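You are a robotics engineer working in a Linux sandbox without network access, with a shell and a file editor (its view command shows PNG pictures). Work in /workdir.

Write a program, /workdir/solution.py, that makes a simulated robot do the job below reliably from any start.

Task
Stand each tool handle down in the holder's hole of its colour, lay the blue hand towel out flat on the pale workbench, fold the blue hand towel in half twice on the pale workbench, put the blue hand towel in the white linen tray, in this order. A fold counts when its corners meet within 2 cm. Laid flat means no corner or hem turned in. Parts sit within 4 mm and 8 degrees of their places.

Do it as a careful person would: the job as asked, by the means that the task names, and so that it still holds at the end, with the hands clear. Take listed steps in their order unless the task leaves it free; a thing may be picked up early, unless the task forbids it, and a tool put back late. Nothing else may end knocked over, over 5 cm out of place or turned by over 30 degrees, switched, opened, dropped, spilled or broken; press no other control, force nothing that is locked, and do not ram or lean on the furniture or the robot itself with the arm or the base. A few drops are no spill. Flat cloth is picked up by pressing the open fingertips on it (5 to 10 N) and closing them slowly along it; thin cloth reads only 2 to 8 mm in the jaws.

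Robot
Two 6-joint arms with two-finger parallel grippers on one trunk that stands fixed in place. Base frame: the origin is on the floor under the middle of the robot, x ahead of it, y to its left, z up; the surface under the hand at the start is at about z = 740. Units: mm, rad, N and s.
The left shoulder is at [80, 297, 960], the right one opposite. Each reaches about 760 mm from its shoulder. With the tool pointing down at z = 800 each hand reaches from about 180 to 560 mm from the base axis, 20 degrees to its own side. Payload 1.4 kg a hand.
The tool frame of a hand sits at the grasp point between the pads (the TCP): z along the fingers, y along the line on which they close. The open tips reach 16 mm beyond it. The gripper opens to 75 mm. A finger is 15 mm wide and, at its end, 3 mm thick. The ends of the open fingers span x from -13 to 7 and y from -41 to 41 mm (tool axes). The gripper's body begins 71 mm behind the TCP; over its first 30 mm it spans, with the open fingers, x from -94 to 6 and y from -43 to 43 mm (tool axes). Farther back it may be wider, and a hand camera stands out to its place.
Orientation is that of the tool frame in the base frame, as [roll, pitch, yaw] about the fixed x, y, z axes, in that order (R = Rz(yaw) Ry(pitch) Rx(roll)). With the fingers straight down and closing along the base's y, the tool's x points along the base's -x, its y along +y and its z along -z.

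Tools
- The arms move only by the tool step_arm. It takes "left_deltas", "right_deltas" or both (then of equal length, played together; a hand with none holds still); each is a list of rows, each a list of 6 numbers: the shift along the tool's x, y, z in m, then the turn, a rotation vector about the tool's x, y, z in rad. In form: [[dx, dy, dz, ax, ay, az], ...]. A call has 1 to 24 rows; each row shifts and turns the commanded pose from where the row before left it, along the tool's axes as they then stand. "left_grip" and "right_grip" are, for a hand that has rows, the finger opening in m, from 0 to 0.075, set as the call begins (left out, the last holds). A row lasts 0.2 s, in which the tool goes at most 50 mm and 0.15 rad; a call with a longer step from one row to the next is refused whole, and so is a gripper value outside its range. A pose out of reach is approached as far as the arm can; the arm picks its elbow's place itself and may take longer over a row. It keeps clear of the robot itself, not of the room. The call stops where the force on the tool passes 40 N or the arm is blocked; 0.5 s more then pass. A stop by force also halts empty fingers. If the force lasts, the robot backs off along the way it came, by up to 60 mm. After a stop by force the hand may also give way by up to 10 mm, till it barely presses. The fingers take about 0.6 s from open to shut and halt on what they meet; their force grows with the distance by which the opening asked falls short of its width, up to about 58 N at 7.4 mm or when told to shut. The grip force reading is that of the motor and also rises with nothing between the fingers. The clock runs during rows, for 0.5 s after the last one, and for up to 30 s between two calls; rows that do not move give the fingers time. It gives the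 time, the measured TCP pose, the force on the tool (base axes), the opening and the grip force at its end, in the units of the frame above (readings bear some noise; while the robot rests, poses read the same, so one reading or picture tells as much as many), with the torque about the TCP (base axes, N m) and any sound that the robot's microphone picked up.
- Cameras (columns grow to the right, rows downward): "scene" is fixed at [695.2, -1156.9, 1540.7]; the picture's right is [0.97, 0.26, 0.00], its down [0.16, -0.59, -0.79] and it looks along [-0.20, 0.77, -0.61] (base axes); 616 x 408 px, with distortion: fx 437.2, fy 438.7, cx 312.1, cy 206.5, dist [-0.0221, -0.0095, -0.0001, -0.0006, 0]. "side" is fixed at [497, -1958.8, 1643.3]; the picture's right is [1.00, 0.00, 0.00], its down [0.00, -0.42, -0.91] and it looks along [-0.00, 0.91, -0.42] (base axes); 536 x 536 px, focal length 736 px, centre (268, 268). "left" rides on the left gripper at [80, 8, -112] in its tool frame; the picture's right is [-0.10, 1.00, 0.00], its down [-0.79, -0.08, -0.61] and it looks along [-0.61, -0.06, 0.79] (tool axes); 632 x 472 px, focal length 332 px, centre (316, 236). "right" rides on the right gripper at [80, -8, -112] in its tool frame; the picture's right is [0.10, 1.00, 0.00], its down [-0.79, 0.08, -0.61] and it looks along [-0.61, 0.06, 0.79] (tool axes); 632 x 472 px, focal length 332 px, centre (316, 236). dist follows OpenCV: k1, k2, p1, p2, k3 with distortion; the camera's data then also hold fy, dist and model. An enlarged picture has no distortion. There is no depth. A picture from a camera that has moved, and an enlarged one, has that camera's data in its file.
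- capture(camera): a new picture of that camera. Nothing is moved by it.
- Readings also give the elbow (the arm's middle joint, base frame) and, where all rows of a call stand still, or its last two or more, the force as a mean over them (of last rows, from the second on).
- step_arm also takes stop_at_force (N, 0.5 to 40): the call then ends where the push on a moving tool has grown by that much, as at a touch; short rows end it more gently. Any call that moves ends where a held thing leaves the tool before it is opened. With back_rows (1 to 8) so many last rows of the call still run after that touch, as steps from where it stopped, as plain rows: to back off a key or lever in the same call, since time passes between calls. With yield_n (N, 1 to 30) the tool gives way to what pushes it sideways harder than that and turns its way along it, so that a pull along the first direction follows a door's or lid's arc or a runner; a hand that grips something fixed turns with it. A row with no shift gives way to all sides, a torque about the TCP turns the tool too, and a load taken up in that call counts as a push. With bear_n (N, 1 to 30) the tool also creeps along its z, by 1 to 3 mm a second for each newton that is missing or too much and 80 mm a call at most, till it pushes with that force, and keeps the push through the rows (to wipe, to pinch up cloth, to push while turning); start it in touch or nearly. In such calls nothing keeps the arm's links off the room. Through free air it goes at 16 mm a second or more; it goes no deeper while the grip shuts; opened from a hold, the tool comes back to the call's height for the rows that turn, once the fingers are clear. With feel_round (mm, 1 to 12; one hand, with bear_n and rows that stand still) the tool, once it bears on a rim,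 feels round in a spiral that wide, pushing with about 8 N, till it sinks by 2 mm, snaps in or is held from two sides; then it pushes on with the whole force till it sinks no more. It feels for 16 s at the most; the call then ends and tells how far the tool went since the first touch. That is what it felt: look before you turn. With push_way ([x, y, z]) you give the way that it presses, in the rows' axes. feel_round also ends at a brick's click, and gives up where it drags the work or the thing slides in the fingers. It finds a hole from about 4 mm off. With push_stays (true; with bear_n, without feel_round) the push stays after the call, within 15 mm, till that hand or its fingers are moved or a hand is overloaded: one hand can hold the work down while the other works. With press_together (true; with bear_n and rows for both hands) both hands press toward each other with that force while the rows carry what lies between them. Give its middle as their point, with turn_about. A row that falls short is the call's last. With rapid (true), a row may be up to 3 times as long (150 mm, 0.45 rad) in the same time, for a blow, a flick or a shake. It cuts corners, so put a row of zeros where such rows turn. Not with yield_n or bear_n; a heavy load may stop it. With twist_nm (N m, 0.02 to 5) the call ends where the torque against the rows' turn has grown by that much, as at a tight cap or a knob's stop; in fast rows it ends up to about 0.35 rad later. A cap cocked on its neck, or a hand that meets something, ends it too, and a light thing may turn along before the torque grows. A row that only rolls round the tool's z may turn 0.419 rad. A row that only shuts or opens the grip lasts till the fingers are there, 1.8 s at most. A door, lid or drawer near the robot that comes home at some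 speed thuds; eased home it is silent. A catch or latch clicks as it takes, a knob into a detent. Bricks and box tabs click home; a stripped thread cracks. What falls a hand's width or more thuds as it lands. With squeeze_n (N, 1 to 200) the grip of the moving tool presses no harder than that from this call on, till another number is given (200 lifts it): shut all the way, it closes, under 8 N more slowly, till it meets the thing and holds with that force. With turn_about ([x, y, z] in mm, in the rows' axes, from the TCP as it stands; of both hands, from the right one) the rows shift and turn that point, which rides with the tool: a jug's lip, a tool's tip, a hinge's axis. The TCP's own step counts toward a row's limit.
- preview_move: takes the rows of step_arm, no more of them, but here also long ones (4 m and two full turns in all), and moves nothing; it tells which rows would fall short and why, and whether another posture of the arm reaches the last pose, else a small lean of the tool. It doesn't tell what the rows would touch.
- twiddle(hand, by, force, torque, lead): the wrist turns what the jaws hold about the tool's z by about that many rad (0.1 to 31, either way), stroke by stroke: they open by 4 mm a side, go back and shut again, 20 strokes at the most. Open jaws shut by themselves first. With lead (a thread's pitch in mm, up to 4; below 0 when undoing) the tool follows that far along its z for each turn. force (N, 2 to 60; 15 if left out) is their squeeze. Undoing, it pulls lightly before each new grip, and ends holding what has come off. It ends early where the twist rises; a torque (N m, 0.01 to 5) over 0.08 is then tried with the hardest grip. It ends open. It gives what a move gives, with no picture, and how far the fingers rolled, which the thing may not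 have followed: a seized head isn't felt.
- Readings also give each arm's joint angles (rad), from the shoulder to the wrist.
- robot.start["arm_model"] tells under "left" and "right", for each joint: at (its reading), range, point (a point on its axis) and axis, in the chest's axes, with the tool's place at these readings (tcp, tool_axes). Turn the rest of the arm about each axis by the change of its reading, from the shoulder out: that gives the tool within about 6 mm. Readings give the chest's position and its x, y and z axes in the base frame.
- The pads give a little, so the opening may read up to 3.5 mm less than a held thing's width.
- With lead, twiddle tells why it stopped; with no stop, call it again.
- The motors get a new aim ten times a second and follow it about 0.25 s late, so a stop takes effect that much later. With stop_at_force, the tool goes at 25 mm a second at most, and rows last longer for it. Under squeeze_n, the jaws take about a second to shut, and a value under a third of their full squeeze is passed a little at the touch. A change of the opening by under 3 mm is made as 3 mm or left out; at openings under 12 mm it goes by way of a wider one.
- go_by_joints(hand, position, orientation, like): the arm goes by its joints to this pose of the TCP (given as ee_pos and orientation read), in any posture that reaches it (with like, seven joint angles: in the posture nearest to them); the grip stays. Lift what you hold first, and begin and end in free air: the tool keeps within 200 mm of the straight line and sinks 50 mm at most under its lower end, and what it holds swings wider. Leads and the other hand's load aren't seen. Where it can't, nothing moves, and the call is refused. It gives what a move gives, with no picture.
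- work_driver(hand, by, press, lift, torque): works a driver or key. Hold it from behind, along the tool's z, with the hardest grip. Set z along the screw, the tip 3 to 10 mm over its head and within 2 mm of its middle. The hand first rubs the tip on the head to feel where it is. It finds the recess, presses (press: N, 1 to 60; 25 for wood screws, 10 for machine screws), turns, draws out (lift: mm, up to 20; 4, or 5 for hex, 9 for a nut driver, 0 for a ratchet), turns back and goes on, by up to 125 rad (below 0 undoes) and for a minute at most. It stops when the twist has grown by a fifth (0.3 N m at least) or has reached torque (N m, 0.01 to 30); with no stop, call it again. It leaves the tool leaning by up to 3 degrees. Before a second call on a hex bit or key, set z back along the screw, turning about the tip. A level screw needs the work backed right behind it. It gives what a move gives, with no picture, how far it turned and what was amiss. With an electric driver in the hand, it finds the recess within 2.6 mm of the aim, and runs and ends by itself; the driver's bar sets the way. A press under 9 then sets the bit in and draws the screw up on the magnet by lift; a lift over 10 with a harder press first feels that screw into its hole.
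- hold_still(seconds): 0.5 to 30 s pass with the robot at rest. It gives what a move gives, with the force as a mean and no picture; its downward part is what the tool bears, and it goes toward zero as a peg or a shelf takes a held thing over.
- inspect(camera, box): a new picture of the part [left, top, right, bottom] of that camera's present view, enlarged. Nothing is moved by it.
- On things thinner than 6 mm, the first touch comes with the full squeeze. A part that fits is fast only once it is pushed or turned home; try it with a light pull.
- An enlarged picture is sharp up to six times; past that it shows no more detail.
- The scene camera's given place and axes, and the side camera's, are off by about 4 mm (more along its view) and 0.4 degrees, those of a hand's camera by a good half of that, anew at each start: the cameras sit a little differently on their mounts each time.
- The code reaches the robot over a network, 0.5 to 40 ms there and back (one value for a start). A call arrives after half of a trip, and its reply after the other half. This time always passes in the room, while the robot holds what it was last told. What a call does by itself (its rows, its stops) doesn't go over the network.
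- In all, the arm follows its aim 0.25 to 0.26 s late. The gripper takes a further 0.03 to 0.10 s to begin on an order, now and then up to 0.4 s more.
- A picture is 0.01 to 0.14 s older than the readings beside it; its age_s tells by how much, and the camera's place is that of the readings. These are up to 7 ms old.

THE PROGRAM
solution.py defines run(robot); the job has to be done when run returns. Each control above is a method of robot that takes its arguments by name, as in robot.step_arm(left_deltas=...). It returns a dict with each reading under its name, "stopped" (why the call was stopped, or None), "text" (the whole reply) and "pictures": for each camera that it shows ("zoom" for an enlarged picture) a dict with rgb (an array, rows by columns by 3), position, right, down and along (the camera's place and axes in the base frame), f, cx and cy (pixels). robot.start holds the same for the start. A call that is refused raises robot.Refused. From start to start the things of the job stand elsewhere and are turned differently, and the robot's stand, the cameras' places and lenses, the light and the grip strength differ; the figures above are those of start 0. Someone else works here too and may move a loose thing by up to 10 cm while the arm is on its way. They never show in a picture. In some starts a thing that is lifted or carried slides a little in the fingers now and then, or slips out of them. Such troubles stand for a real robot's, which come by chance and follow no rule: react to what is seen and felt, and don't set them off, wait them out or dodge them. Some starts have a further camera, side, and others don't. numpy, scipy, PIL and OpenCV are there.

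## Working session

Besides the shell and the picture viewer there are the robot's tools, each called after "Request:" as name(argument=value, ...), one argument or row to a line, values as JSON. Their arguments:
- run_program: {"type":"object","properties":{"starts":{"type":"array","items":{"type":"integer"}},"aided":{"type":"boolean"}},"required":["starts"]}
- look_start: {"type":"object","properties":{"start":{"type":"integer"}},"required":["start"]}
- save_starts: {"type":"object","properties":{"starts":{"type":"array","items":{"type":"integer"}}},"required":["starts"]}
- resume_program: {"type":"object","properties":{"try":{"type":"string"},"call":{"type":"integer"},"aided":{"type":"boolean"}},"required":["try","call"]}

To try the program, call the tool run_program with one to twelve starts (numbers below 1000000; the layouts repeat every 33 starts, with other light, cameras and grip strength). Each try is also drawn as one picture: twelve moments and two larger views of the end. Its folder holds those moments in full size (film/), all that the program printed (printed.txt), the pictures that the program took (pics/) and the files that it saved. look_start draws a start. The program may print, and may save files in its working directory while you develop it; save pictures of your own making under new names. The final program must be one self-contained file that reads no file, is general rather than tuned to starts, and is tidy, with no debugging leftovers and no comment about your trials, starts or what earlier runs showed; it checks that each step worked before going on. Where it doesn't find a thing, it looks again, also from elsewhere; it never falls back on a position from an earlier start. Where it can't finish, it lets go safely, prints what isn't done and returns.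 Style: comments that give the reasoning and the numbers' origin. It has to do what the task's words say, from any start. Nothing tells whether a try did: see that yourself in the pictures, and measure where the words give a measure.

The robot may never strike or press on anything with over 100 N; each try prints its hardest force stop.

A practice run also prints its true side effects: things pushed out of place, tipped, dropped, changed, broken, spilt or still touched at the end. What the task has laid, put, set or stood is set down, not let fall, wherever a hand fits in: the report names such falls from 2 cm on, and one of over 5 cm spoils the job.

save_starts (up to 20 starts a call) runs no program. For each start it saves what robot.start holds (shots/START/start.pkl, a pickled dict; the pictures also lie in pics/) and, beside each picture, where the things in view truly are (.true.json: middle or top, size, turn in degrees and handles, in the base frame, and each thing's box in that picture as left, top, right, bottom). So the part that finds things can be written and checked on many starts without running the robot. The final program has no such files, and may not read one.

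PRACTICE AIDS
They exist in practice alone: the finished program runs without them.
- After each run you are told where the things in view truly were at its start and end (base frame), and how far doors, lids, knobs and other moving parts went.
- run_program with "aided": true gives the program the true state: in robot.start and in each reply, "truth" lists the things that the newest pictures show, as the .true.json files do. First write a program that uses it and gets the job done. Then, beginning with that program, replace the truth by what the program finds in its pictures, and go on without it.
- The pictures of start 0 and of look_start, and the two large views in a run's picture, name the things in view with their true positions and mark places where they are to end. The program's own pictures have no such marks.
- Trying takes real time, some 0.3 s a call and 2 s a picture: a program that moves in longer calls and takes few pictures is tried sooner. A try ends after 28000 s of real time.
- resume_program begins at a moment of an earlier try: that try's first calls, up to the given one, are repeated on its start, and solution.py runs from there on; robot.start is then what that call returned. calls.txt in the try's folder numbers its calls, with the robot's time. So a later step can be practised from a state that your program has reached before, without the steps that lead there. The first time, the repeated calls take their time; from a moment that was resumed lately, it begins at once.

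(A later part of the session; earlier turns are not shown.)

```bash
cd /workdir && cat src/70_towelwork.py
```

```text
# ---------------------------------------------------------------- spreading, folding and putting away the towel

# The swing that lays the towel out, row by row: x from its far end, height from the hanging one, pitch.  The hands
# go forward briskly and come back down as the free hem swings out, so that it lands flat and pointing away.
SWING = [(-130, 0, 95), (-65, 0, 95), (0, 0, 95), (0, -15, 95), (-8, -53, 92), (-45, -75, 88), (-90, -97, 84),
         (-135, -125, 78), (-175, -160, 70)]
SWING_END = 700.0       # the arms reach no farther at that height
# Laying down a hanging piece: how far the hands still are from its end, and their height, in its lengths.
LAYING = [(1.12, 1.12), (1.06, 1.04), (0.64, 0.83), (0.21, 0.36)]


class Towelwork(Cloth):

    # ---- laying it out flat

    @staticmethod
    def lies(towel, size, slack):
        """Whether the outline is a rectangle of that size."""
        box, stray = towel.rectangle()
        return np.all(np.abs(2 * box.half - sorted(size)[::-1]) < slack) and stray < slack

    def free_hem(self, towel):
        """The left and right corner of a short hem that lies free on the robot's side of the towel, or None."""
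        def doubt(pair):
            left, right = pair
            length = (right.index - left.index) % len(towel.rim)
            return (min(left.flaw, 3) + min(right.flaw, 3) + abs(length - TOWEL[1]) / 20
                    + (wrap(heading(left.point - right.point) - 90) / 50) ** 2)

        pair = min(itertools.permutations(towel.corners, 2), key=doubt, default=None)
        return dict(zip(HANDS, pair)) if pair and doubt(pair) < 7 else None

    @staticmethod
    def spot(hand, corner):
        """Where a hand scoops up the short hem at its corner, and the way into the cloth."""
        along = corner.ahead if hand == "left" else corner.behind
        return corner.point + INSET * along, heading(along) + 90 * SIDE[hand]

    def draw(self, corners):
        """Draw the corner that lies worst toward where the hands can best take it."""
        best = {hand: vec(self.edge + 135, self.y + SIDE[hand] * 125) for hand in corners}
        hand = max(corners, key=lambda hand: norm(corners[hand].point - best[hand]))
        inside = 54 * corners[hand].inward
        self.slide(hand, corners[hand].point + inside, best[hand] + inside)

    def take_hem(self, corners, grips):
        self.hover({hand: raised(grip.pose(), 75) for hand, grip in grips.items()})
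        for hand, grip in grips.items():
            near = self.close_by(hand, corners[hand].point)
            corner = min(near.corners, key=lambda corner: norm(corner.point - corners[hand].point))
            if norm(corner.point - corners[hand].point) > 25:
                raise Failed("the corner is no longer where it was")
            place, way = self.spot(hand, corner)
            line = place + np.arange(-30, 30, 0.5)[:, None] * toward(way)
            grip.place = line[np.argmax(near.covers(line))]
        self.take(grips)

    def swing_out(self):
        """Hang the towel from the held hem, and lay it out with that hem near the robot."""
        width, top = 245, BENCH + TOWEL[0] + 3

        def at(x, z, pitch):
            return self.pair(vec(x, self.y), z, 0, pitch, width)

        self.carry(at(310, 900, 5), at(340, 1020, 35), at(420, 1150, 65), at(SWING_END - 195, top + 5, 92), speed=150)
        for width in np.arange(253, TOWEL[1] + 5, 10):      # spread the hands till the hem holds them back
            self.carry(at(SWING_END - 195, top, 95), speed=60)
            reached = norm(self.rig.pose("left")[0] - self.rig.pose("right")[0])
            if reached < width - 9:
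                break
        width = reached
        self.rig.call("hold_still", seconds=2)
        swing = [at(SWING_END + dx, top + dz, pitch) for dx, dz, pitch in SWING]
        trouble = self.rig.follow({hand: [poses[hand] for poses in swing] for hand in HANDS}, rapid=True)
        if trouble:
            raise Failed(trouble)
        near = max(self.edge + 40, 255)
        self.carry(at(near + 70, BENCH + 95, 15), at(near + 30, BENCH + 50, 5), at(near, BENCH + 41, 0), speed=130)
        self.release(HANDS)

    def pat(self, towel):
        """Press down the small tents that the scoops have left at the near corners."""
        _, left, right, _ = towel.sides(0)
        across = unit(left - right)
        way = heading(across) - 90
        grips = self.plan_grips({hand: (corner + 14 * toward(way) - 11 * SIDE[hand] * across, way)
                                 for hand, corner in zip(HANDS, (left, right))}, stages=PINCH)
        if grips:
            poses = {hand: grip.pose() for hand, grip in grips.items()}
            self.hover(lifted(poses, 45), 0)
            self.press(poses, PRESS)
            self.let_up(poses, 25)

    def spread(self, towel):
        """One step toward a flat towel."""
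        corners = self.free_hem(towel)
        if not corners:
            raise Failed("no short hem lies free")
        grips = self.plan_grips({hand: self.spot(hand, corner) for hand, corner in corners.items()})
        if grips:
            self.take_hem(corners, grips)
            self.swing_out()
        else:
            self.draw(corners)

    # ---- folding it

    def fold(self, towel, layers, middle, way, forward):
        """Fold the piece across its length.  Taken up by the middle of its long sides, the two halves hang side by
        side.  They are laid down together about `middle`, the hands moving toward or away from the heading `way`."""
        far_left, near_left, near_right, far_right = towel.sides(towel.rectangle()[0].yaw)
        left, right = (far_left + near_left) / 2, (far_right + near_right) / 2
        half, across = (norm(far_left - near_left) + norm(far_right - near_right)) / 4, unit(left - right)
        lying, inset = heading(across) - 90, 11 + 3 * layers
        grips = self.plan_grips({"left": (left - inset * across, lying), "right": (right + inset * across, lying)},
                                swerves=(0, 8, -8), stages=PINCH, layers=layers)
        if not grips:
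            raise Failed("the hands can't get at the towel to fold it")
        width, lean = norm(left - right) - 2 * inset + 3, np.mean([grip.lean for grip in grips.values()])
        sign = -1 if forward else 1

        def at(short, z, pitch):
            return self.pair(middle + sign * (short - half / 2) * toward(way), BENCH + z, way, sign * pitch, width, lean)

        self.hover({hand: raised(grip.pose(), 60) for hand, grip in grips.items()}, PINCH[0][1])
        self.take(grips)
        self.carry(*[self.pair((left + right) / 2, BENCH + z, lying, pitch, width, lean) for z, pitch in ((0.7 * half, 5), (half + 36, 20))],
                   at(LAYING[0][0] * half, half + 34, 5), speed=120)
        self.rig.call("hold_still", seconds=1.5)
        self.carry(*[at(short * half, z * half, 10) for short, z in LAYING[1:]], at(15, 50, 10), at(0, 35, 10), speed=110)
        self.release(HANDS)

    # ---- putting it away

    def stow(self, towel):
        """Take the folded towel by the short side with its hems, and lay it in the tray."""
        far_left, near_left, near_right, far_right = towel.sides(0)
        length, way = norm(far_left + near_left - far_right - near_right) / 2, heading(far_left + near_left - far_right - near_right)
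        grips = self.plan_grips({"right": (far_right + STOW_AT * unit(near_right - far_right), way)}, swerves=(180, 188, 172), stages=STOW, layers=4)
        if not grips:
            raise Failed("the hand can't get at the folded towel")
        grip = grips["right"]
        self.hover({"right": raised(grip.pose(), 60)}, STOW[0][1])
        self.take(grips)
        aside = (near_right + far_right) / 2 - grip.place
        shift = norm(aside) * toward(self.tray.yaw - 90)

        def at(short, z, pitch):
            place = self.tray.middle + shift + (short - length / 2 + 12) * toward(self.tray.yaw)
            return {"right": self.arms["right"].tilted((vec(place, TRAY_FLOOR + z), pitched(self.tray.yaw, pitch) @ facing(self.tray.yaw - 90, 0)))}

        def over(share, z, pitch):
            return {"right": self.arms["right"].tilted((vec(grip.place + share * length * toward(way), BENCH + z), pitched(way, pitch) @ facing(way + grip.yaw, 0)))}

        self.carry(over(0.2, 0.5 * length, 0), over(0.5, length + 75, 0), at(length, length + 70, 15), speed=120)
        self.rig.call("hold_still", seconds=1.5)
        self.carry(*[at(short * (length - 12), z * length, 15) for short, z in LAYING[1:]], at(15, 55, 10), at(0, 42, 5), speed=110)
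        self.release(["right"], 40)


STOW_AT = 55
STOW = [(-6, 50), (2, 35), (10, 20), (21, 0)]
```

```bash
cd /workdir && cat src/20_view.py src/30_rig.py src/45_room.py src/60_towel_sight.py
```

```text
# ---------------------------------------------------------------- pictures

def camera_axes(picture):
    return np.array([picture["right"], picture["down"], picture["along"]]).T


class View:
    """A picture without distortion, and the true pose of its camera."""

    def __init__(self, picture, pose, hidden=None, gains=1.0):
        self.rgb = np.clip(picture["rgb"][..., :3] * gains, 0, 255).astype(np.uint8)
        self.f = picture["f"]
        self.centre = vec(picture["cx"], picture["cy"]) - 0.5      # pixel centres lie at whole numbers here
        self.position, self.axes = pose
        self.hidden = np.zeros(self.rgb.shape[:2], bool) if hidden is None else hidden

    def project(self, points):
        local = (np.asarray(points, float) - self.position) @ self.axes
        return self.f * local[..., :2] / np.maximum(local[..., 2:], 1e-3) + self.centre

    def rays(self, pixels):
        flat = (np.asarray(pixels, float) - self.centre) / self.f
        return np.concatenate([flat, np.ones(flat.shape[:-1] + (1,))], -1) @ self.axes.T

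    def at_height(self, pixels, z):
        rays = self.rays(pixels)
        return self.position + rays * (z - self.position[2]) / np.minimum(rays[..., 2:], -1e-3)

    def plan(self, grid, z=BENCH, image=None):
        """The picture as if it lay in the level plane z, on the grid; and which cells it shows."""
        to_camera = self.axes.T @ np.column_stack([[0, grid.step, 0], [grid.step, 0, 0], vec(grid.low, z) - self.position])
        mapping = np.array([[self.f, 0, self.centre[0]], [0, self.f, self.centre[1]], [0, 0, 1]]) @ to_camera
        size = grid.shape[::-1]
        plan = cv2.warpPerspective(self.rgb if image is None else image, mapping, size,
                                   flags=cv2.INTER_LINEAR | cv2.WARP_INVERSE_MAP, borderMode=cv2.BORDER_REPLICATE)
        shown = np.pad(~self.hidden[2:-2, 2:-2], 2).astype(np.uint8)
        seen = cv2.warpPerspective(shown, mapping, size, flags=cv2.INTER_NEAREST | cv2.WARP_INVERSE_MAP) > 0
        depth = to_camera[2, 0] * np.arange(size[0]) + to_camera[2, 1] * np.arange(size[1])[:, None] + to_camera[2, 2]
        return plan, seen & (depth > 1)

    def plan_mask(self, grid, z, mask):
        plan, seen = self.plan(grid, z, mask.astype(np.uint8) * 255)
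        return (plan > 127) & seen


class Grid:
    """Cells on a level plane; rows run along x, columns along y."""

    def __init__(self, low, high, step):
        self.low, self.step = vec(low)[:2], step
        self.shape = tuple(int(n) for n in np.ceil((vec(high)[:2] - self.low) / step))

    def place(self, pixels):
        """From (column, row) to (x, y)."""
        return self.low + self.step * np.asarray(pixels, float)[..., ::-1]

    def pixel(self, places):
        return ((np.asarray(places, float)[..., :2] - self.low) / self.step)[..., ::-1]

    def sample(self, image, places):
        cells = np.clip(np.rint(self.pixel(places)[..., ::-1]).astype(int), 0, np.array(self.shape) - 1)
        return image[cells[..., 0], cells[..., 1]]

    def places(self):
        return self.low + self.step * np.moveaxis(np.indices(self.shape), 0, -1)


def disc(radius):
    return cv2.getStructuringElement(cv2.MORPH_ELLIPSE, (2 * int(radius) + 1,) * 2)


def grown(mask, radius):
    return cv2.dilate(mask.astype(np.uint8), disc(radius)) > 0


def shrunk(mask, radius):
    return cv2.erode(mask.astype(np.uint8), disc(radius)) > 0


def patches(mask, least=1):
    """The connected parts of a mask with at least so many cells, largest first."""
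    count, labels, stats, _ = cv2.connectedComponentsWithStats(mask.astype(np.uint8))
    order = sorted(range(1, count), key=lambda k: -stats[k, cv2.CC_STAT_AREA])
    return [labels == k for k in order if stats[k, cv2.CC_STAT_AREA] >= least]


def outline(mask):
    """The longest outer contour, as (column, row)."""
    contours = cv2.findContours(mask.astype(np.uint8), cv2.RETR_EXTERNAL, cv2.CHAIN_APPROX_NONE)[0]
    return max(contours, key=len)[:, 0].astype(float)


# ---------------------------------------------------------------- moving and looking

class Rig:
    """The robot, driven in true coordinates."""

    ROW = 0.2       # seconds

    def __init__(self, robot):
        self.robot = robot
        self.arms = {hand: Arm(hand, robot.start) for hand in HANDS}
        self.gripper = {hand: None for hand in HANDS}       # the pixels that the open gripper covers
        self.gains = {hand: 1.0 for hand in HANDS}          # these take out each camera's colour cast

    def call(self, name, **arguments):
        try:
            reply = getattr(self.robot, name)(**arguments)
        except self.robot.Refused as refusal:
            raise Failed(f"{name} was refused: {refusal}") from refusal
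        if "clock" in reply:
            for arm in self.arms.values():
                arm.read(reply)
        return reply

    def pose(self, hand):
        return self.arms[hand].pose

    def follow(self, paths, grips=None, pressing=False, **options):
        """Play equally long lists of poses, a row each.  Returns why the robot stopped short, or None."""
        tracks = {hand: [self.arms[hand].command] + self.arms[hand].commands(path) for hand, path in paths.items()}
        steps, scale = [], 3 if options.get("rapid") else 1
        for k in range(1, len(next(iter(tracks.values())))):
            rows = [self.arms[hand].row(track[k - 1], track[k]) for hand, track in tracks.items()]
            parts = int(np.ceil(max([1] + [max(norm(row[:3]) / 0.047, norm(row[3:]) / 0.14) / scale for row in rows])))
            steps += [{hand: track[k - 1] + (track[k] - track[k - 1]) * (i + 1) / parts for hand, track in tracks.items()}
                      for i in range(parts)]
        options.update({f"{hand}_grip": width / 1000 for hand, width in (grips or {}).items()})
        size = int(np.ceil(len(steps) / np.ceil(len(steps) / 24)))
        for first in range(0, len(steps), size):
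            for hand in paths:
                arm = self.arms[hand]
                angles = [arm.command] + [step[hand] for step in steps[first:first + size]]
                options[f"{hand}_deltas"] = [arm.row(a, b).tolist() for a, b in itertools.pairwise(angles)]
                arm.command = angles[-1]
            reply = self.call("step_arm", **options)
            trouble = reply["stopped"] or ("out of reach" if "out of reach" in reply["text"] else None)
            if trouble or not pressing:
                for hand in paths:
                    self.resync(hand)
            if trouble:
                return trouble
        # After a move with the elbow nearly straight, the hand takes two seconds to come to where it is read.
        elbows = [[q[2] for q in track] for track in tracks.values()]
        if not (pressing or options.get("rapid")) and any(min(e) < 1.0 and np.ptp(e) > 0.1 for e in elbows):
            self.call("hold_still", seconds=2.5)
        return None

    def resync(self, hand):
        """In free air a motor rests within its friction of the command, so any more is error in the record."""
        arm = self.arms[hand]
        arm.command = arm.q + np.clip(arm.command - arm.q, -1.25 * arm.FRICTION, 1.25 * arm.FRICTION)

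    def move(self, targets, speed=190.0, spin=0.55, **options):
        """Go straight through each hand's poses, all hands in step; speed in mm/s, spin in rad/s."""
        targets = {hand: [self.pose(hand)] + (way if isinstance(way, list) else [way]) for hand, way in targets.items()}
        paths = {hand: [] for hand in targets}
        for k in range(1, max(map(len, targets.values()))):
            legs = {hand: (way[min(k - 1, len(way) - 1)], way[min(k, len(way) - 1)]) for hand, way in targets.items()}
            seconds = max(max(norm(b[0] - a[0]) / speed, norm(rotvec(a[1].T @ b[1])) / spin) for a, b in legs.values())
            count = max(1, int(np.ceil(seconds / self.ROW)))
            for hand, (a, b) in legs.items():
                paths[hand] += [between(a, b, (i + 1) / count) for i in range(count)]
        return self.follow(paths, **options)

    def allows(self, *poses):
        """Whether the robot would take the hands through these poses (dicts by hand) without meeting itself."""
        rows = {}
        for hand in poses[0]:
            arm = self.arms[hand]
            if not arm.reaches(*[pose[hand] for pose in poses]):
                return False
            angles = [arm.command]
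            try:
                for pose in poses:
                    angles.append(arm.solve(pose[hand], angles[-1]))
            except OutOfReach:
                return False
            rows[f"{hand}_deltas"] = [arm.row(a, b).tolist() for a, b in itertools.pairwise(angles)]
        return "fall short" not in self.call("preview_move", **rows)["text"]

    def settle(self, targets, within=1.5):
        """Take out what friction left over; returns the largest distance that remains."""
        for attempt in range(5):
            misses = {hand: norm(self.pose(hand)[0] - pose[0]) for hand, pose in targets.items()}
            astray = {hand: [targets[hand]] for hand, miss in misses.items() if miss > within}
            if not astray or attempt == 4:
                return max(misses.values())
            self.follow(astray)

    def still(self, hands, rows, grips=None, **options):
        """Rows that leave the command where it is."""
        options.update({f"{hand}_deltas": [[0.0] * 6] * rows for hand in hands})
        options.update({f"{hand}_grip": width / 1000 for hand, width in (grips or {}).items()})
        return self.call("step_arm", **options)

    def look(self, hand):
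        arm = self.arms[hand]
        picture = self.call("capture", camera=hand)["pictures"][hand]
        return View(picture, arm.camera_pose(arm.pose), self.gripper[hand], self.gains[hand])

    def look_closely(self, hand, point, reach):
        """An enlarged picture of what lies within `reach` of a point in the hand camera's present view."""
        arm = self.arms[hand]
        view = View(arm.picture, arm.camera_pose(arm.pose))
        size = vec(view.rgb.shape[1::-1])
        half = reach * view.f / norm(point - view.position) * size / size[1]
        middle = np.clip(view.project(point), half, size - half)
        picture = self.call("inspect", camera=hand, box=[int(v) for v in vec(middle - half, middle + half)])["pictures"]["zoom"]
        return View(picture, arm.camera_pose(arm.pose), gains=self.gains[hand])


# ---------------------------------------------------------------- keeping clear of things

class Box:
    """A thing standing on the bench: its middle, the heading of its length, its size and the height of its top."""

    def __init__(self, middle, yaw, length, width, top):
        self.middle, self.yaw, self.half, self.top = vec(middle)[:2], yaw, vec(length, width) / 2, top
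        self.axes = np.array([toward(yaw), toward(yaw + 90)])

    def distance(self, points):
        """In plan; negative inside."""
        return (np.abs((np.asarray(points)[..., :2] - self.middle) @ self.axes.T) - self.half).max(axis=-1)

    def corners(self):
        return self.middle + (self.half * [[1, 1], [-1, 1], [-1, -1], [1, -1]]) @ self.axes


BEAM = Box((0, 0), 90, 900, 300, 885)       # the robot's own shoulder beam


def hand_points(pose, opening):
    """Points on the skin of a gripper.  A finger is a wedge, upright on the camera's side and slanting on the other."""
    finger = opening / 2
    # Slices across the tool's z: z, x from, x to, half the width.
    slices = np.array([(TIP, -10, 6, finger + 3), (-10, -35, 6, finger + 12), (-45, -94, 6, max(finger + 25, 43)),
                       (-100, -94, 6, 45), (-170, -80, -10, 35)])
    points = [vec(x0 + (x1 - x0) * u, half * v, z)
              for a, b in itertools.pairwise(slices) for z, x0, x1, half in np.linspace(a, b, 4)
              for u in np.linspace(0, 1, 5) for v in (-1, 0, 1)]
    camera = [vec(103 + dx, y, -130 + dz) for dx, dz in ((16, 0), (-16, 0), (0, 16), (0, -16)) for y in (-20, 20)]
    return pose[0] + np.array(points + camera) @ pose[1].T


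def clear_of(boxes, pose, opening, margin=2.0):
    points = hand_points(pose, opening)
    return not any(np.any((box.distance(points) < margin) & (points[:, 2] < box.top + margin)) for box in boxes)


def apart(poses, opening):
    """The gap between the two grippers."""
    left, right = (hand_points(poses[hand], opening) for hand in HANDS)
    return np.linalg.norm(left[:, None] - right, axis=2).min()


# ---------------------------------------------------------------- seeing the towel

CLOTH = BENCH + 2.0     # top of one layer of the towel
TABLE = Grid((120, -760), (860, 480), 1.0)
# Sizes measured in pictures.
TOWEL = vec(472, 294)
TRAY, TRAY_RIM, TRAY_FLOOR = vec(320, 225), BENCH + 30, BENCH + 4


def bluish(rgb):
    """The towel has 1.6 times as much blue as red, wood 0.6 and white or grey things at most 1.1.
    Its blurred border is taken up to where it is half wood."""
    red, green, blue = channels(rgb)
    return grown((blue > 1.25 * red) & (blue > 1.04 * green), 2) & (blue > 0.95 * red)


def blackish(rgb):
    """The robot's own dark grey."""
    return (rgb.max(axis=2) < 75) & (np.ptp(rgb, axis=2) < 12)


def silhouette(views, colour, grid, z):
    """Which cells of the level plane z have that colour, and which are seen at all.  What stands up covers too
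    much in a slanting view, never too little: so one view of something else there decides."""
    inside, outside = np.zeros(grid.shape, bool), np.zeros(grid.shape, bool)
    places = grid.places().astype(np.float32)
    for view in views:
        mask = colour(view.rgb)
        seen = view.plan_mask(grid, z, ~grown(shrunk(blackish(view.rgb) & ~mask, 2), 4))
        seen &= np.linalg.norm(places - view.position[:2].astype(np.float32), axis=2) < 1.9 * (view.position[2] - z)
        mask = view.plan_mask(grid, z, mask)
        inside |= seen & mask
        outside |= seen & ~mask
    return inside & ~outside, inside | outside


def bench_edge(views, limit):
    """The x of the bench's near edge: there the floor's yellow gives way to paler wood, all along y up to `limit`."""
    grid = Grid((BEAM.half[1], limit - 550), (400, limit), 1.5)
    rises = []
    for view in views:
        plan, seen = view.plan(grid)
        seen &= woody(plan)
        tint = np.log((plan[..., 2] + 8.0) / (plan[..., 0] + 8.0))
        rises.append(np.where(seen[4:] & seen[:-4], np.clip(tint[4:] - tint[:-4], -0.15, 0.15), 0).sum(axis=1))
    return grid.low[0] + grid.step * (np.argmax(ndimage.gaussian_filter1d(sum(rises), 1.5)) + 2)


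def find_tray(views):
    """The large white rectangle on the bench, or None."""
    grid = Grid((120, -860), (860, 480), 2.0)
    white = silhouette(views, whitish, grid, TRAY_RIM)[0]
    for patch in patches(grown(shrunk(shrunk(grown(white, 3), 3), 8), 8), 0.3 * TRAY.prod() / grid.step ** 2):
        middle, size, degrees = cv2.minAreaRect(grid.place(outline(patch)).astype(np.float32))
        if np.abs(sorted(size) - TRAY[::-1]).max() < 25:
            return Box(middle, wrap(2 * (degrees + (90 if size[1] > size[0] else 0))) / 2, *TRAY, TRAY_RIM)
    return None


def rim(mask, grid):
    """The outline of a mask as points 1 mm apart, anticlockwise."""
    points = ndimage.gaussian_filter1d(grid.place(outline(mask)), 1.5 / grid.step, axis=0, mode="wrap")
    if cv2.contourArea(points.astype(np.float32), oriented=True) < 0:
        points = points[::-1]
    points = np.vstack([points, points[:1]])
    along = np.r_[0, np.cumsum(np.linalg.norm(np.diff(points, axis=0), axis=1))]
    return np.column_stack([np.interp(np.arange(along[-1]), along, points[:, k]) for k in range(2)])


class Corner:
    """A place where the outline juts out."""

    def __init__(self, points, index):
        self.index = index
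        self.point = points[index]
        around = np.roll(points, -index, axis=0)
        (a, self.ahead, rough_a), (b, self.behind, rough_b) = fit_line(around[5:36]), fit_line(around[:-36:-1][4:])
        self.angle = np.degrees(np.arctan2(cross(self.ahead, self.behind), self.ahead @ self.behind)) % 360
        self.inward = toward(heading(self.ahead) + self.angle / 2)
        # The towel's own corner is square and sharp, with straight hems; a fold's is blunt or round.
        apex = a + self.ahead * cross(b - a, self.behind) / max(cross(self.ahead, self.behind), 0.1)
        self.flaw = abs(self.angle - 90) / 20 + max(norm(apex - self.point) - 2, 0) / 3 + (rough_a + rough_b) / 2
        if self.flaw < 1:
            self.point = apex


def corners_of(points):
    """The corners along an outline."""
    ahead, behind = np.roll(points, -22, axis=0) - points, np.roll(points, 22, axis=0) - points
    angle = np.degrees(np.arctan2(cross(ahead, behind), (ahead * behind).sum(axis=1))) % 360
    sharpest = (angle == ndimage.minimum_filter1d(angle, 51, mode="wrap")) & (angle < 140)
    return [Corner(points, index) for index in np.flatnonzero(sharpest)]


class Towel:
    """The towel as it lies, from views of it."""

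    def __init__(self, views, grid=TABLE, z=CLOTH):
        blue, seen = silhouette(views, bluish, grid, z)
        # Gaps between the views count as towel where it lies all round them.
        found = patches(blue | (~seen & shrunk(grown(blue, 12 / grid.step), 12 / grid.step)), 2000 / grid.step ** 2)
        if not found:
            raise Failed("the towel is not in sight")
        self.grid, self.mask = grid, ndimage.binary_fill_holes(found[0])
        self.area = self.mask.sum() * grid.step ** 2
        self.rim = rim(self.mask, grid)
        self.middle = grid.places()[self.mask].mean(axis=0)
        self.corners = corners_of(self.rim)

    def covers(self, places):
        return self.grid.sample(self.mask, places)

    def rectangle(self):
        """The rectangle that most of the outline follows, and how far the outline strays from it at worst."""
        middle, size, degrees = cv2.minAreaRect(self.rim.astype(np.float32))
        box = Box(middle, wrap(2 * (degrees + (90 if size[1] > size[0] else 0))) / 2, max(size), min(size), CLOTH)

        def strays(x):
            return Box(x[:2], *x[2:], CLOTH).distance(self.rim)

        x = optimize.least_squares(strays, vec(box.middle, box.yaw, 2 * box.half), loss="cauchy", f_scale=3).x
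        return Box(x[:2], *x[2:], CLOTH), np.abs(strays(x)).max()

    def sides(self, way):
        """The rectangle's four corners from lines fitted to its sides: far left, near left, near right and
        far right, when one looks toward the heading `way`."""
        box = self.rectangle()[0]
        quarters = round(wrap(way - box.yaw) / 90)
        box = Box(box.middle, box.yaw + 90 * quarters, *(2 * np.roll(box.half, quarters)), CLOTH)
        local = (self.rim - box.middle) @ box.axes.T
        lines = []
        for axis, sign in ((0, 1), (1, 1), (0, -1), (1, -1)):
            near = (np.abs(local[:, axis] - sign * box.half[axis]) < 14) & (np.abs(local[:, 1 - axis]) < box.half[1 - axis] - 18)
            if near.sum() < 30:
                raise Failed("the towel has no four straight sides")
            lines.append(fit_line(self.rim[near][np.argsort(local[near, 1 - axis])])[:2])
        return [a + u * cross(b - a, v) / cross(u, v) for (a, u), (b, v) in zip(lines, lines[1:] + lines[:1])]
```

```bash
cd /workdir && cat exp/dev.py exp/hooks.py exp/t45.py exp/snap.py exp/off.py v2.sh m2.sh build.sh; cat exp/t46.py
```

```text
import pickle, time, os, copy
np.set_printoptions(precision=1,suppress=True,linewidth=200)
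def dump(name,obj): pickle.dump(obj,open(name+'.pkl','wb'))
class Spy:
    """counts calls and keeps the newest truth"""
    def __init__(s,robot,n=0): s._r=robot; s.n=n; s.start=robot.start; s.Refused=robot.Refused; s.truth={}; s.last=robot.start; s._t(robot.start)
    def _t(s,r):
        for t in r.get('truth') or []: s.truth[t['name']]=t
    def __getattr__(s,name):
        def f(**kw):
            s.n+=1; r=getattr(s._r,name)(**kw); s._t(r)
            if 'clock' in r: s.last=r
            if r.get('stopped') or 'out of reach' in r['text']: log('   !',s.n,[l[-170:] for l in extra(r)])
            return r
        return f
def extra(r): return [l for l in r['text'].split('\n') if not l.startswith(('left_','right_','chest','clock')) and 'joints allow' not in l]
def checkpoint(rig,name,more=None):
    dump('cp_'+name,(rig.robot.n,{h:dict(a.__dict__) for h,a in rig.arms.items()},rig.gripper,(more,rig.gains,'v2'))); log('CHECKPOINT',name,'call',rig.robot.n,'clock',rig.robot.last['clock'])
def restore(robot,path):
    n,arms,gr,more=pickle.load(open('/workdir/runs/'+path+'.pkl','rb'))
    rig=Rig.__new__(Rig); rig.robot=Spy(robot,n); rig.gripper=gr; rig.arms={}
    for h,d in arms.items(): a=Arm.__new__(Arm); a.__dict__.update(d); rig.arms[h]=a
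    if isinstance(more,tuple) and more[-1]=='v2': more,rig.gains,_=more
    else: rig.gains={h:48/np.mean(pickle.load(open('/workdir/shots/%s/start.pkl'%path.split('start')[1].split('/')[0],'rb'))['pictures'][h]['rgb'][-70:-5,200:450,:3],axis=(0,1)) for h in HANDS}
    for h,a in rig.arms.items():
        if not hasattr(a,'picture'): a.picture=pickle.load(open('/workdir/shots/%s/start.pkl'%path.split('start')[1].split('/')[0],'rb'))['pictures'][h]
    rig.more=more
    return rig
def scene(rig,centre=(380,-30,800),half=330,cam='scene'):
    p=SC.get(cam)
    if p is None: p=SC[cam]=rig.call('capture',camera=cam)['pictures'][cam]
    v=View(p,(p['position'],camera_axes(p))); c=v.project(centre); r=half*v.f/norm(vec(centre)-v.position); h,w=v.rgb.shape[:2]
    box=[max(0,c[0]-r),max(0,c[1]-r*h/w),min(w,c[0]+r),min(h,c[1]+r*h/w)]
    return rig.call('inspect',camera=cam,box=[int(b) for b in box])['pictures']['zoom']
SC={}
def tow(rig,msg=''):
    t=rig.robot.truth.get('blue hand towel',{}); print('  [',rig.robot.n,msg,'] towel',t.get('own_corners'),'open',t.get('lies_open'),'top',t.get('top_z'),{k:v for k,v in t.items() if k not in('name','centre','corners','top_z','own_corners','lies_open','box')})
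    return np.array(t.get('own_corners',[]))
def state(rig,h,msg=''):
    a=rig.arms[h]; r=rig.robot.last; print('  [',rig.robot.n,msg,']',h,a.pose[0],'F',a.force,'open',a.opening,r[h+'_grip_force'],'lag',(a.command-a.q)*1000,extra(r))
def dist(c): print('   edges',[round(norm(c[k]-c[(k+1)%4])) for k in range(4)],'diag',round(norm(c[0]-c[2])),round(norm(c[1]-c[3])))
def pinch0(rig,spots,width=36,z=762,steps=(24,12,0),n=7):
    hs=list(spots)
    up={h:(vec(p,820),R) for h,(p,R) in spots.items()}
    rig.move(up,grips={h:width for h in hs}); rig.settle(up,2.5)
    rig.move({h:(vec(p,z),R) for h,(p,R) in spots.items()},speed=80)
    rig.still(hs,8,bear_n=n)
    for h in hs: state(rig,h,'bear')
    for w in steps:
        rig.still(hs,4,grips={h:w for h in hs},bear_n=n)
    for h in hs: state(rig,h,'closed')
def restore2(robot,path,n):
    rig=restore(robot,path); rig.robot.n=n
    for a in rig.arms.values(): a.read(robot.start); a.command=a.q.copy()
    return rig
def survey0(rig,name,y=-70):
    views=[]
    for l,r in (((270,1000,5),(350,1020,20)),((430,1060,30),(330,940,-12))):
        rig.move({'left':(vec(l[0],y+135,l[1]),facing(-8,l[2])),'right':(vec(r[0],y-135,r[1]),facing(8,r[2]))},grips={'left':75,'right':75})
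        views+=[rig.look(h) for h in HANDS]
    ch=Chart(views); im=ch.rgb.copy(); m=patches(ch.blue)[0]
    cv2.drawContours(im,[outline(m).astype(int)],-1,(255,255,0),1)
    c=tow(rig,name)
    if len(c):
        dist(c)
        for k,p in enumerate(c): u=tuple(map(int,TABLE.pixel(p))); cv2.circle(im,u,4,(255,0,0),1); cv2.putText(im,str(k+1),u,0,.5,(255,255,255))
    print('   area',m.sum()); cv2.imwrite(f'chart_{name}.png',im[:700,400:1000,::-1]); dump('views_'+name,[v.__dict__ for v in views])
    return ch,c
def two(x,z,lean,w=250,y=-70,yaw=20): return {'left':(vec(x,y+w/2,z),facing(-yaw,lean)),'right':(vec(x,y-w/2,z),facing(yaw,lean))}
def ways(*ps): return {h:[p[h] for p in ps] for h in HANDS}
def seq(pts,ns):
    out={h:[] for h in HANDS}
    for a,b,n in zip(pts,pts[1:],ns):
        for h in HANDS: out[h]+=[between(a[h],b[h],(i+1)/n) for i in range(n)]
    return out
def stretch(rig,x,z,lean,w,y=-70,yaw=20):
    for k in range(10):
        rig.move(two(x,z,lean,w,y,yaw),speed=60)
        got=rig.pose('left')[0][1]-rig.pose('right')[0][1]
        print('   w',w,'got',round(got),[rig.arms[h].force for h in HANDS])
        if got<w-12: return got
        w+=12
    return got
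def near_corner(rig,h,p,yaw,name=None):
    pose=(vec(p+35*toward(yaw),850),facing(yaw)); rig.move({h:pose},grips={h:75}); v=rig.look(h)
    g=Grid(p-110,p+110,0.5); ch=Chart([v],g); m=patches(ch.blue)[0]
    cs=corners_of(rim(m,g)); c=min(cs,key=lambda c:norm(c.point-p))
    print('   corner',c.point,'angle',round(c.angle),'inward',round(heading(c.inward)),'flaw',round(c.flaw,2))
    return c
def pinch1(rig,spots,width=28,steps=(19,12,0),n=7,lift=45,look=False):
    hs=list(spots)
    at=lambda z:{h:(vec(p,z),R) for h,(p,R) in spots.items()}
    rig.move(at(800),grips={h:width for h in hs})
    rig.move(at(770),speed=80); rig.settle(at(770),3); rig.move(at(761),speed=50)
    rig.still(hs,6,bear_n=n)
    print('   at',[rig.pose(h)[0]-vec(spots[h][0],0) for h in hs])
    if look: [rig.look(h) for h in hs]
    for w in steps: rig.still(hs,3,grips={h:w for h in hs},bear_n=n)
    rig.move({h:raised(rig.pose(h),lift) for h in hs},speed=90)
    for h in hs: state(rig,h,'lifted')
    if look: [rig.look(h) for h in hs]
    assert all(rig.arms[h].opening>1 for h in hs)
def start_no():
    import re
    m=re.search(r'start(\d+)',os.getcwd()); return int(m.group(1)) if m else -1

class Chart:
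    def __init__(self, views, grid=TABLE, z=CLOTH):
        self.grid = grid
        self.rgb = np.zeros(grid.shape + (3,), np.uint8)
        best = np.full(grid.shape, np.inf, np.float32)
        places = grid.places().astype(np.float32)
        for view in views:
            plan, seen = view.plan(grid, z)
            seen &= view.plan_mask(grid, z, ~grown(shrunk(blackish(view.rgb) & ~bluish(view.rgb), 2), 4))
            height = view.position[2] - z
            slope = np.linalg.norm(places - view.position[:2].astype(np.float32), axis=2) / height
            blur = height * (1 + slope ** 2)
            better = seen & (slope < 1.9) & (blur < best)
            self.rgb[better], best[better] = plan[better], blur[better]
        self.blue,self.seen=silhouette(views,bluish,grid,z)

def log(*a):
    with open('log.txt','a') as f: print(*a,file=f)
def run(robot):
    import traceback
    try: main(robot)
    except Exception as e: print('EXC',repr(e)[:200],[(f.name,f.lineno) for f in traceback.extract_tb(e.__traceback__)][1:])
def keep(w): return {k:(v.__dict__ if isinstance(v,Box) else [b.__dict__ for b in v] if k=='things' else v) for k,v in w.__dict__.items() if k not in('rig','arms','views','towel')}
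def as_box(d): b=Box.__new__(Box); b.__dict__.update(d); return b
def revive(robot,path):
    rig=restore(robot,path); w=Towelwork.__new__(Towelwork); d=dict(rig.more); d['things']=[as_box(b) for b in d['things']]
    if d.get('tray'): d['tray']=as_box(d['tray'])
    w.__dict__.update(d); w.rig=rig; w.arms=rig.arms; return rig,w
def load_views(path,gains=1):
    out=[]
    for d in pickle.load(open(path if path.startswith(('/','runs')) else '/workdir/runs/'+path+'.pkl','rb')):
        v=View.__new__(View); v.__dict__.update(d); out.append(v)
    return out
def save_chart(w,name,extra=()):
    ch=Chart(w.views); im=ch.rgb.copy(); T=Towel(w.views)
    cv2.drawContours(im,[outline(T.mask).astype(int)],-1,(255,255,0),1)
    t=w.rig.robot.truth.get('blue hand towel',{}); c=np.array(t.get('own_corners',[]))
    for k,p in enumerate(c): u=tuple(map(int,TABLE.pixel(p))); cv2.circle(im,u,4,(255,0,0),1); cv2.putText(im,str(k+1),u,0,.5,(255,255,255))
    y=int(w.y+760); cv2.imwrite(f'chart_{name}.png',im[20:660,y-230:y+230,::-1]); dump('views_'+name,[v.__dict__ for v in w.views])
    b,s=T.rectangle()
    log('  ',name,w.rig.robot.n,'open',t.get('lies_open'),'top',t.get('top_z'),'rect',b.middle,round(b.yaw),2*b.half,'stray',round(s),'area',T.area, 'edges',[round(norm(c[k]-c[(k+1)%4])) for k in range(len(c))])
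def corners(rig,msg,cam=None):
    if cam: scene(rig,(550,-50,950),420,cam)
    else: rig.look('left')
    t=rig.robot.truth['blue hand towel']; log('  ',rig.robot.n,msg,[rig.pose(h)[0].round().tolist() for h in HANDS],[[int(v) for v in c] for c in t['own_corners']],t['lies_open'],'top',t['top_z'])
def prev(rig,h,pose):
    a=rig.arms[h]
    try: q=a.solve(pose)
    except OutOfReach: return 'no ik'
    r=rig.robot._r.preview_move(**{h+'_deltas':[a.row(a.command,q).tolist()]}); rig.robot.n+=1; return r['text'][:200]
def stack(rig,msg='',h='right'):
    rig.look(h); c=np.array(rig.robot.truth['blue hand towel']['own_corners']); log('  ',rig.robot.n,msg,c.astype(int).tolist(),'spread',round(max(norm(a-b) for a in c for b in c)),'top',rig.robot.truth['blue hand towel']['top_z']); return c

def slide(rig,P,Q,rows,force,**kw):
    d={f'{h}_deltas':[list(vec(P[h][1].T@(Q[h][0]-P[h][0])/1000/rows,rotvec(P[h][1].T@Q[h][1])/rows))]*rows for h in P}
    return rig.call('step_arm',**d,bear_n=force,**kw)
def px_shift(a,b):
    s=cv2.SIFT_create(400,contrastThreshold=0.01); (ka,da),(kb,db)=[s.detectAndCompute(v.rgb,(~grown(v.hidden,6)).astype(np.uint8)) for v in (a,b)]
    m=[x for x,y in cv2.BFMatcher().knnMatch(da,db,k=2) if x.distance<.7*y.distance]
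    return round(float(np.median([norm(np.subtract(ka[x.queryIdx].pt,kb[x.trainIdx].pt)) for x in m])),1) if m else -1
S=SIDE
def truth(rig,msg,h='left',look=True):
    if look: rig.look(h)
    t=rig.robot.truth.get('blue hand towel')
    if not t: return
    c=np.array(t['own_corners']); d=lambda i,j: round(norm(c[i]-c[j]))
    log('  ',rig.robot.n,msg,c.astype(int).tolist(),'open',t['lies_open'],'top',t['top_z'],'pairs',d(0,3),d(1,2),'spread',max(d(i,j) for i in range(4) for j in range(4)))
_survey=Cloth.survey; NS=[0]
def survey(w):
    T=_survey(w); NS[0]+=1; save_chart(w,'%02d'%NS[0]); truth(w.rig,'   ',look=False); checkpoint(w.rig,'%02d'%NS[0],keep(w)); return T
Cloth.survey=survey
_take=Cloth.take
def take(w,grips):
    log('  take',[(g.place.round(),round(g.way),g.yaw,g.lean) for g in grips.values()])
    try: _take(w,grips)
    finally:
        log('  held',[w.arms[h].opening for h in grips]); [close_up(w.rig,h,'held') for h in grips]; truth(w.rig,'taken',look=False); sheet(6)
Cloth.take=take
def in_tray(w):
    rig=w.rig; p=w.tray.middle; r=heading(p-w.arms['right'].points[0][:2])
    w.go({'right':w.arms['right'].tilted((vec(p-30*toward(r),930),facing(r,0)))},grips={'right':75}); v=rig.look('right')
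    SN.append(cv2.resize(v.rgb,(400,299),interpolation=cv2.INTER_AREA)); sheet(6); truth(rig,'tray',look=False)
def begin(robot):
    rig=Rig(Spy(robot)); views=calibrate(rig); checkpoint(rig,'cal'); dump('views_cal',[w.__dict__ for w in views])
    tw=Toolwork(rig,views); tw.find_holes(views); return rig,Towelwork(rig,views,tw.holder())
def folds(w,T):
    w.pat(T); T=w.survey()
    w.fold(T,1,vec(max(440,w.edge+215),w.limit-220),50,True); T=w.survey()
    w.fold(T,2,vec(400,w.y-20),0,False); T=w.survey(); w.stow(T); in_tray(w)
def main(robot):
    n=start_no(); d=f'078_start{n}' if n==199 else f'079_start{n}'; rig,w=revive(robot,d+'/cp_flat'); folds(w,Towel(load_views(d+'/views_1')))
def hem(w,h,p,inward):
    T=Towel([w.rig.look(h)],Grid(p-80,p+80,0.5)); s=np.arange(-70,70,.5)
    pts=p+s[:,None]*toward(inward); return pts[np.argmax(T.covers(pts))]
def snap(rig,h,name):
    im=rig.look(h).rgb[110:260,190:440].copy(); cv2.putText(im,name,(2,12),0,.42,(255,0,0)); SN.append(im)
SN=[]
def sheet(cols):
    ims=SN+[np.zeros_like(SN[0])]*(-len(SN)%cols); cv2.imwrite('sheet.png',np.vstack([np.hstack(ims[i:i+cols]) for i in range(0,len(ims),cols)])[...,::-1])
def close_up(rig,h,name,reach=42,up=0):
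    p=rig.pose(h); im=cv2.resize(rig.look_closely(h,p[0]+(8-up)*p[1][:,2],reach).rgb,(400,299),interpolation=cv2.INTER_AREA); cv2.putText(im,name,(2,12),0,.45,(255,0,0)); SN.append(im)
import sys; sys.path.insert(0,'/workdir')
from solution import *
class Fake:
    Refused=Exception; start={}
def fake(path): return revive(Fake(),path)
#!/bin/bash
# v2.sh : log, scene zooms, charts and sheet of the newest run
d=$(ls -d /workdir/runs/* | tail -1); cd $d; cat log.txt; rm -f /tmp/m.png
python3 - <<'Q'
import glob,json,cv2,numpy as np
ims=[]
for f in sorted(glob.glob('pics/*zoom.png')):
    j=json.load(open(f[:-3]+'json'))
    if 700<abs(j['position'][1])<1700: ims.append(cv2.imread(f))
ims+=[cv2.imread(f) for f in sorted(glob.glob('chart*.png'))]
H=330; ims=[cv2.resize(i,(int(i.shape[1]*H/i.shape[0]),H),interpolation=cv2.INTER_AREA) if i.shape[0]<i.shape[1] else cv2.resize(cv2.rotate(i,cv2.ROTATE_90_COUNTERCLOCKWISE),(int(i.shape[0]*H/i.shape[1]),H),interpolation=cv2.INTER_AREA) for i in ims]
rows=[[]]
for i in ims:
    if sum(k.shape[1] for k in rows[-1])+i.shape[1]>1500: rows.append([])
    rows[-1].append(i)
rows=[np.hstack(r) for r in rows if r]
for f in glob.glob('sheet*.png'):
    b=cv2.imread(f); s=min(1,1200/b.shape[1]); rows.append(cv2.resize(b,None,fx=s,fy=s,interpolation=cv2.INTER_AREA))
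W=max(r.shape[1] for r in rows); cv2.imwrite('/tmp/m.png',np.vstack([np.pad(r,((0,0),(0,W-r.shape[1]),(0,0))) for r in rows]))
Q
#!/bin/bash
# m2.sh cols width files... : montage
python3 - "$@" <<'P'
import sys,cv2,numpy as np
cols=int(sys.argv[1]); W=int(sys.argv[2]); fs=sys.argv[3:]; ims=[]
hs=[cv2.imread(f) for f in fs]; H=int(np.median([W*i.shape[0]/i.shape[1] for i in hs])); H=min(H,int(W*1.4))
for f,im in zip(fs,hs):
    s=min(W/im.shape[1],H/im.shape[0]); im=cv2.resize(im,None,fx=s,fy=s,interpolation=cv2.INTER_AREA)
    c=np.zeros((H,W,3),np.uint8); c[:im.shape[0],:im.shape[1]]=im[:H,:W]; cv2.putText(c,f.replace('pics/','').replace('/workdir/runs/','')[-34:],(3,12),0,.4,(0,255,255)); ims.append(c)
while len(ims)%cols: ims.append(np.zeros_like(ims[0]))
cv2.imwrite('/tmp/m.png',np.vstack([np.hstack(ims[i:i+cols]) for i in range(0,len(ims),cols)]))
P
#!/bin/bash
# build.sh [exp files...] : library + experiment -> solution.py
cd /workdir
if [ $# -eq 0 ]; then cat src/*.py > solution.py; else cat $(ls src/*.py | grep -v 90_) exp/dev.py "$@" > solution.py; fi
python3 -m py_compile solution.py
def main(robot):
    n=start_no(); d=f'078_start{n}' if n==199 else f'079_start{n}'; rig,w=revive(robot,d+'/cp_flat'); T=Towel(load_views(d+'/views_1'))
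    fl,nl,nr,fr=T.sides(0); cs={'left':nl,'right':nr}
    def P(dx,dy,lean=0): return {h:Grip(cs[h]+vec(dx,-S[h]*dy),0,-90*S[h],lean,PINCH).pose() for h in HANDS}
    def see(name):
        w.go(lifted(P(25,-45),35),grips=dict.fromkeys(HANDS,50))
        for h in HANDS:
            im=cv2.resize(rig.look_closely(h,vec(cs[h]+vec(15,-S[h]*15),745),36).rgb,(400,299),interpolation=cv2.INTER_AREA); cv2.putText(im,name,(2,12),0,.45,(255,0,0)); SN.append(im)
        truth(rig,name); sheet(6)
    w.hover(lifted(P(25,-45),50),50); see('before')
    w.go(lifted(P(14,10),40),grips=dict.fromkeys(HANDS,0)); w.press(P(14,10),8); truth(rig,'pressing'); w.let_up(P(14,10),20); see('pressed')
    w.go(lifted(P(14,22),40),grips=dict.fromkeys(HANDS,0)); w.press(P(14,22),15); rig.still(HANDS,15,bear_n=15); truth(rig,'pressing'); w.let_up(P(14,22),20); see('pressed2')
```

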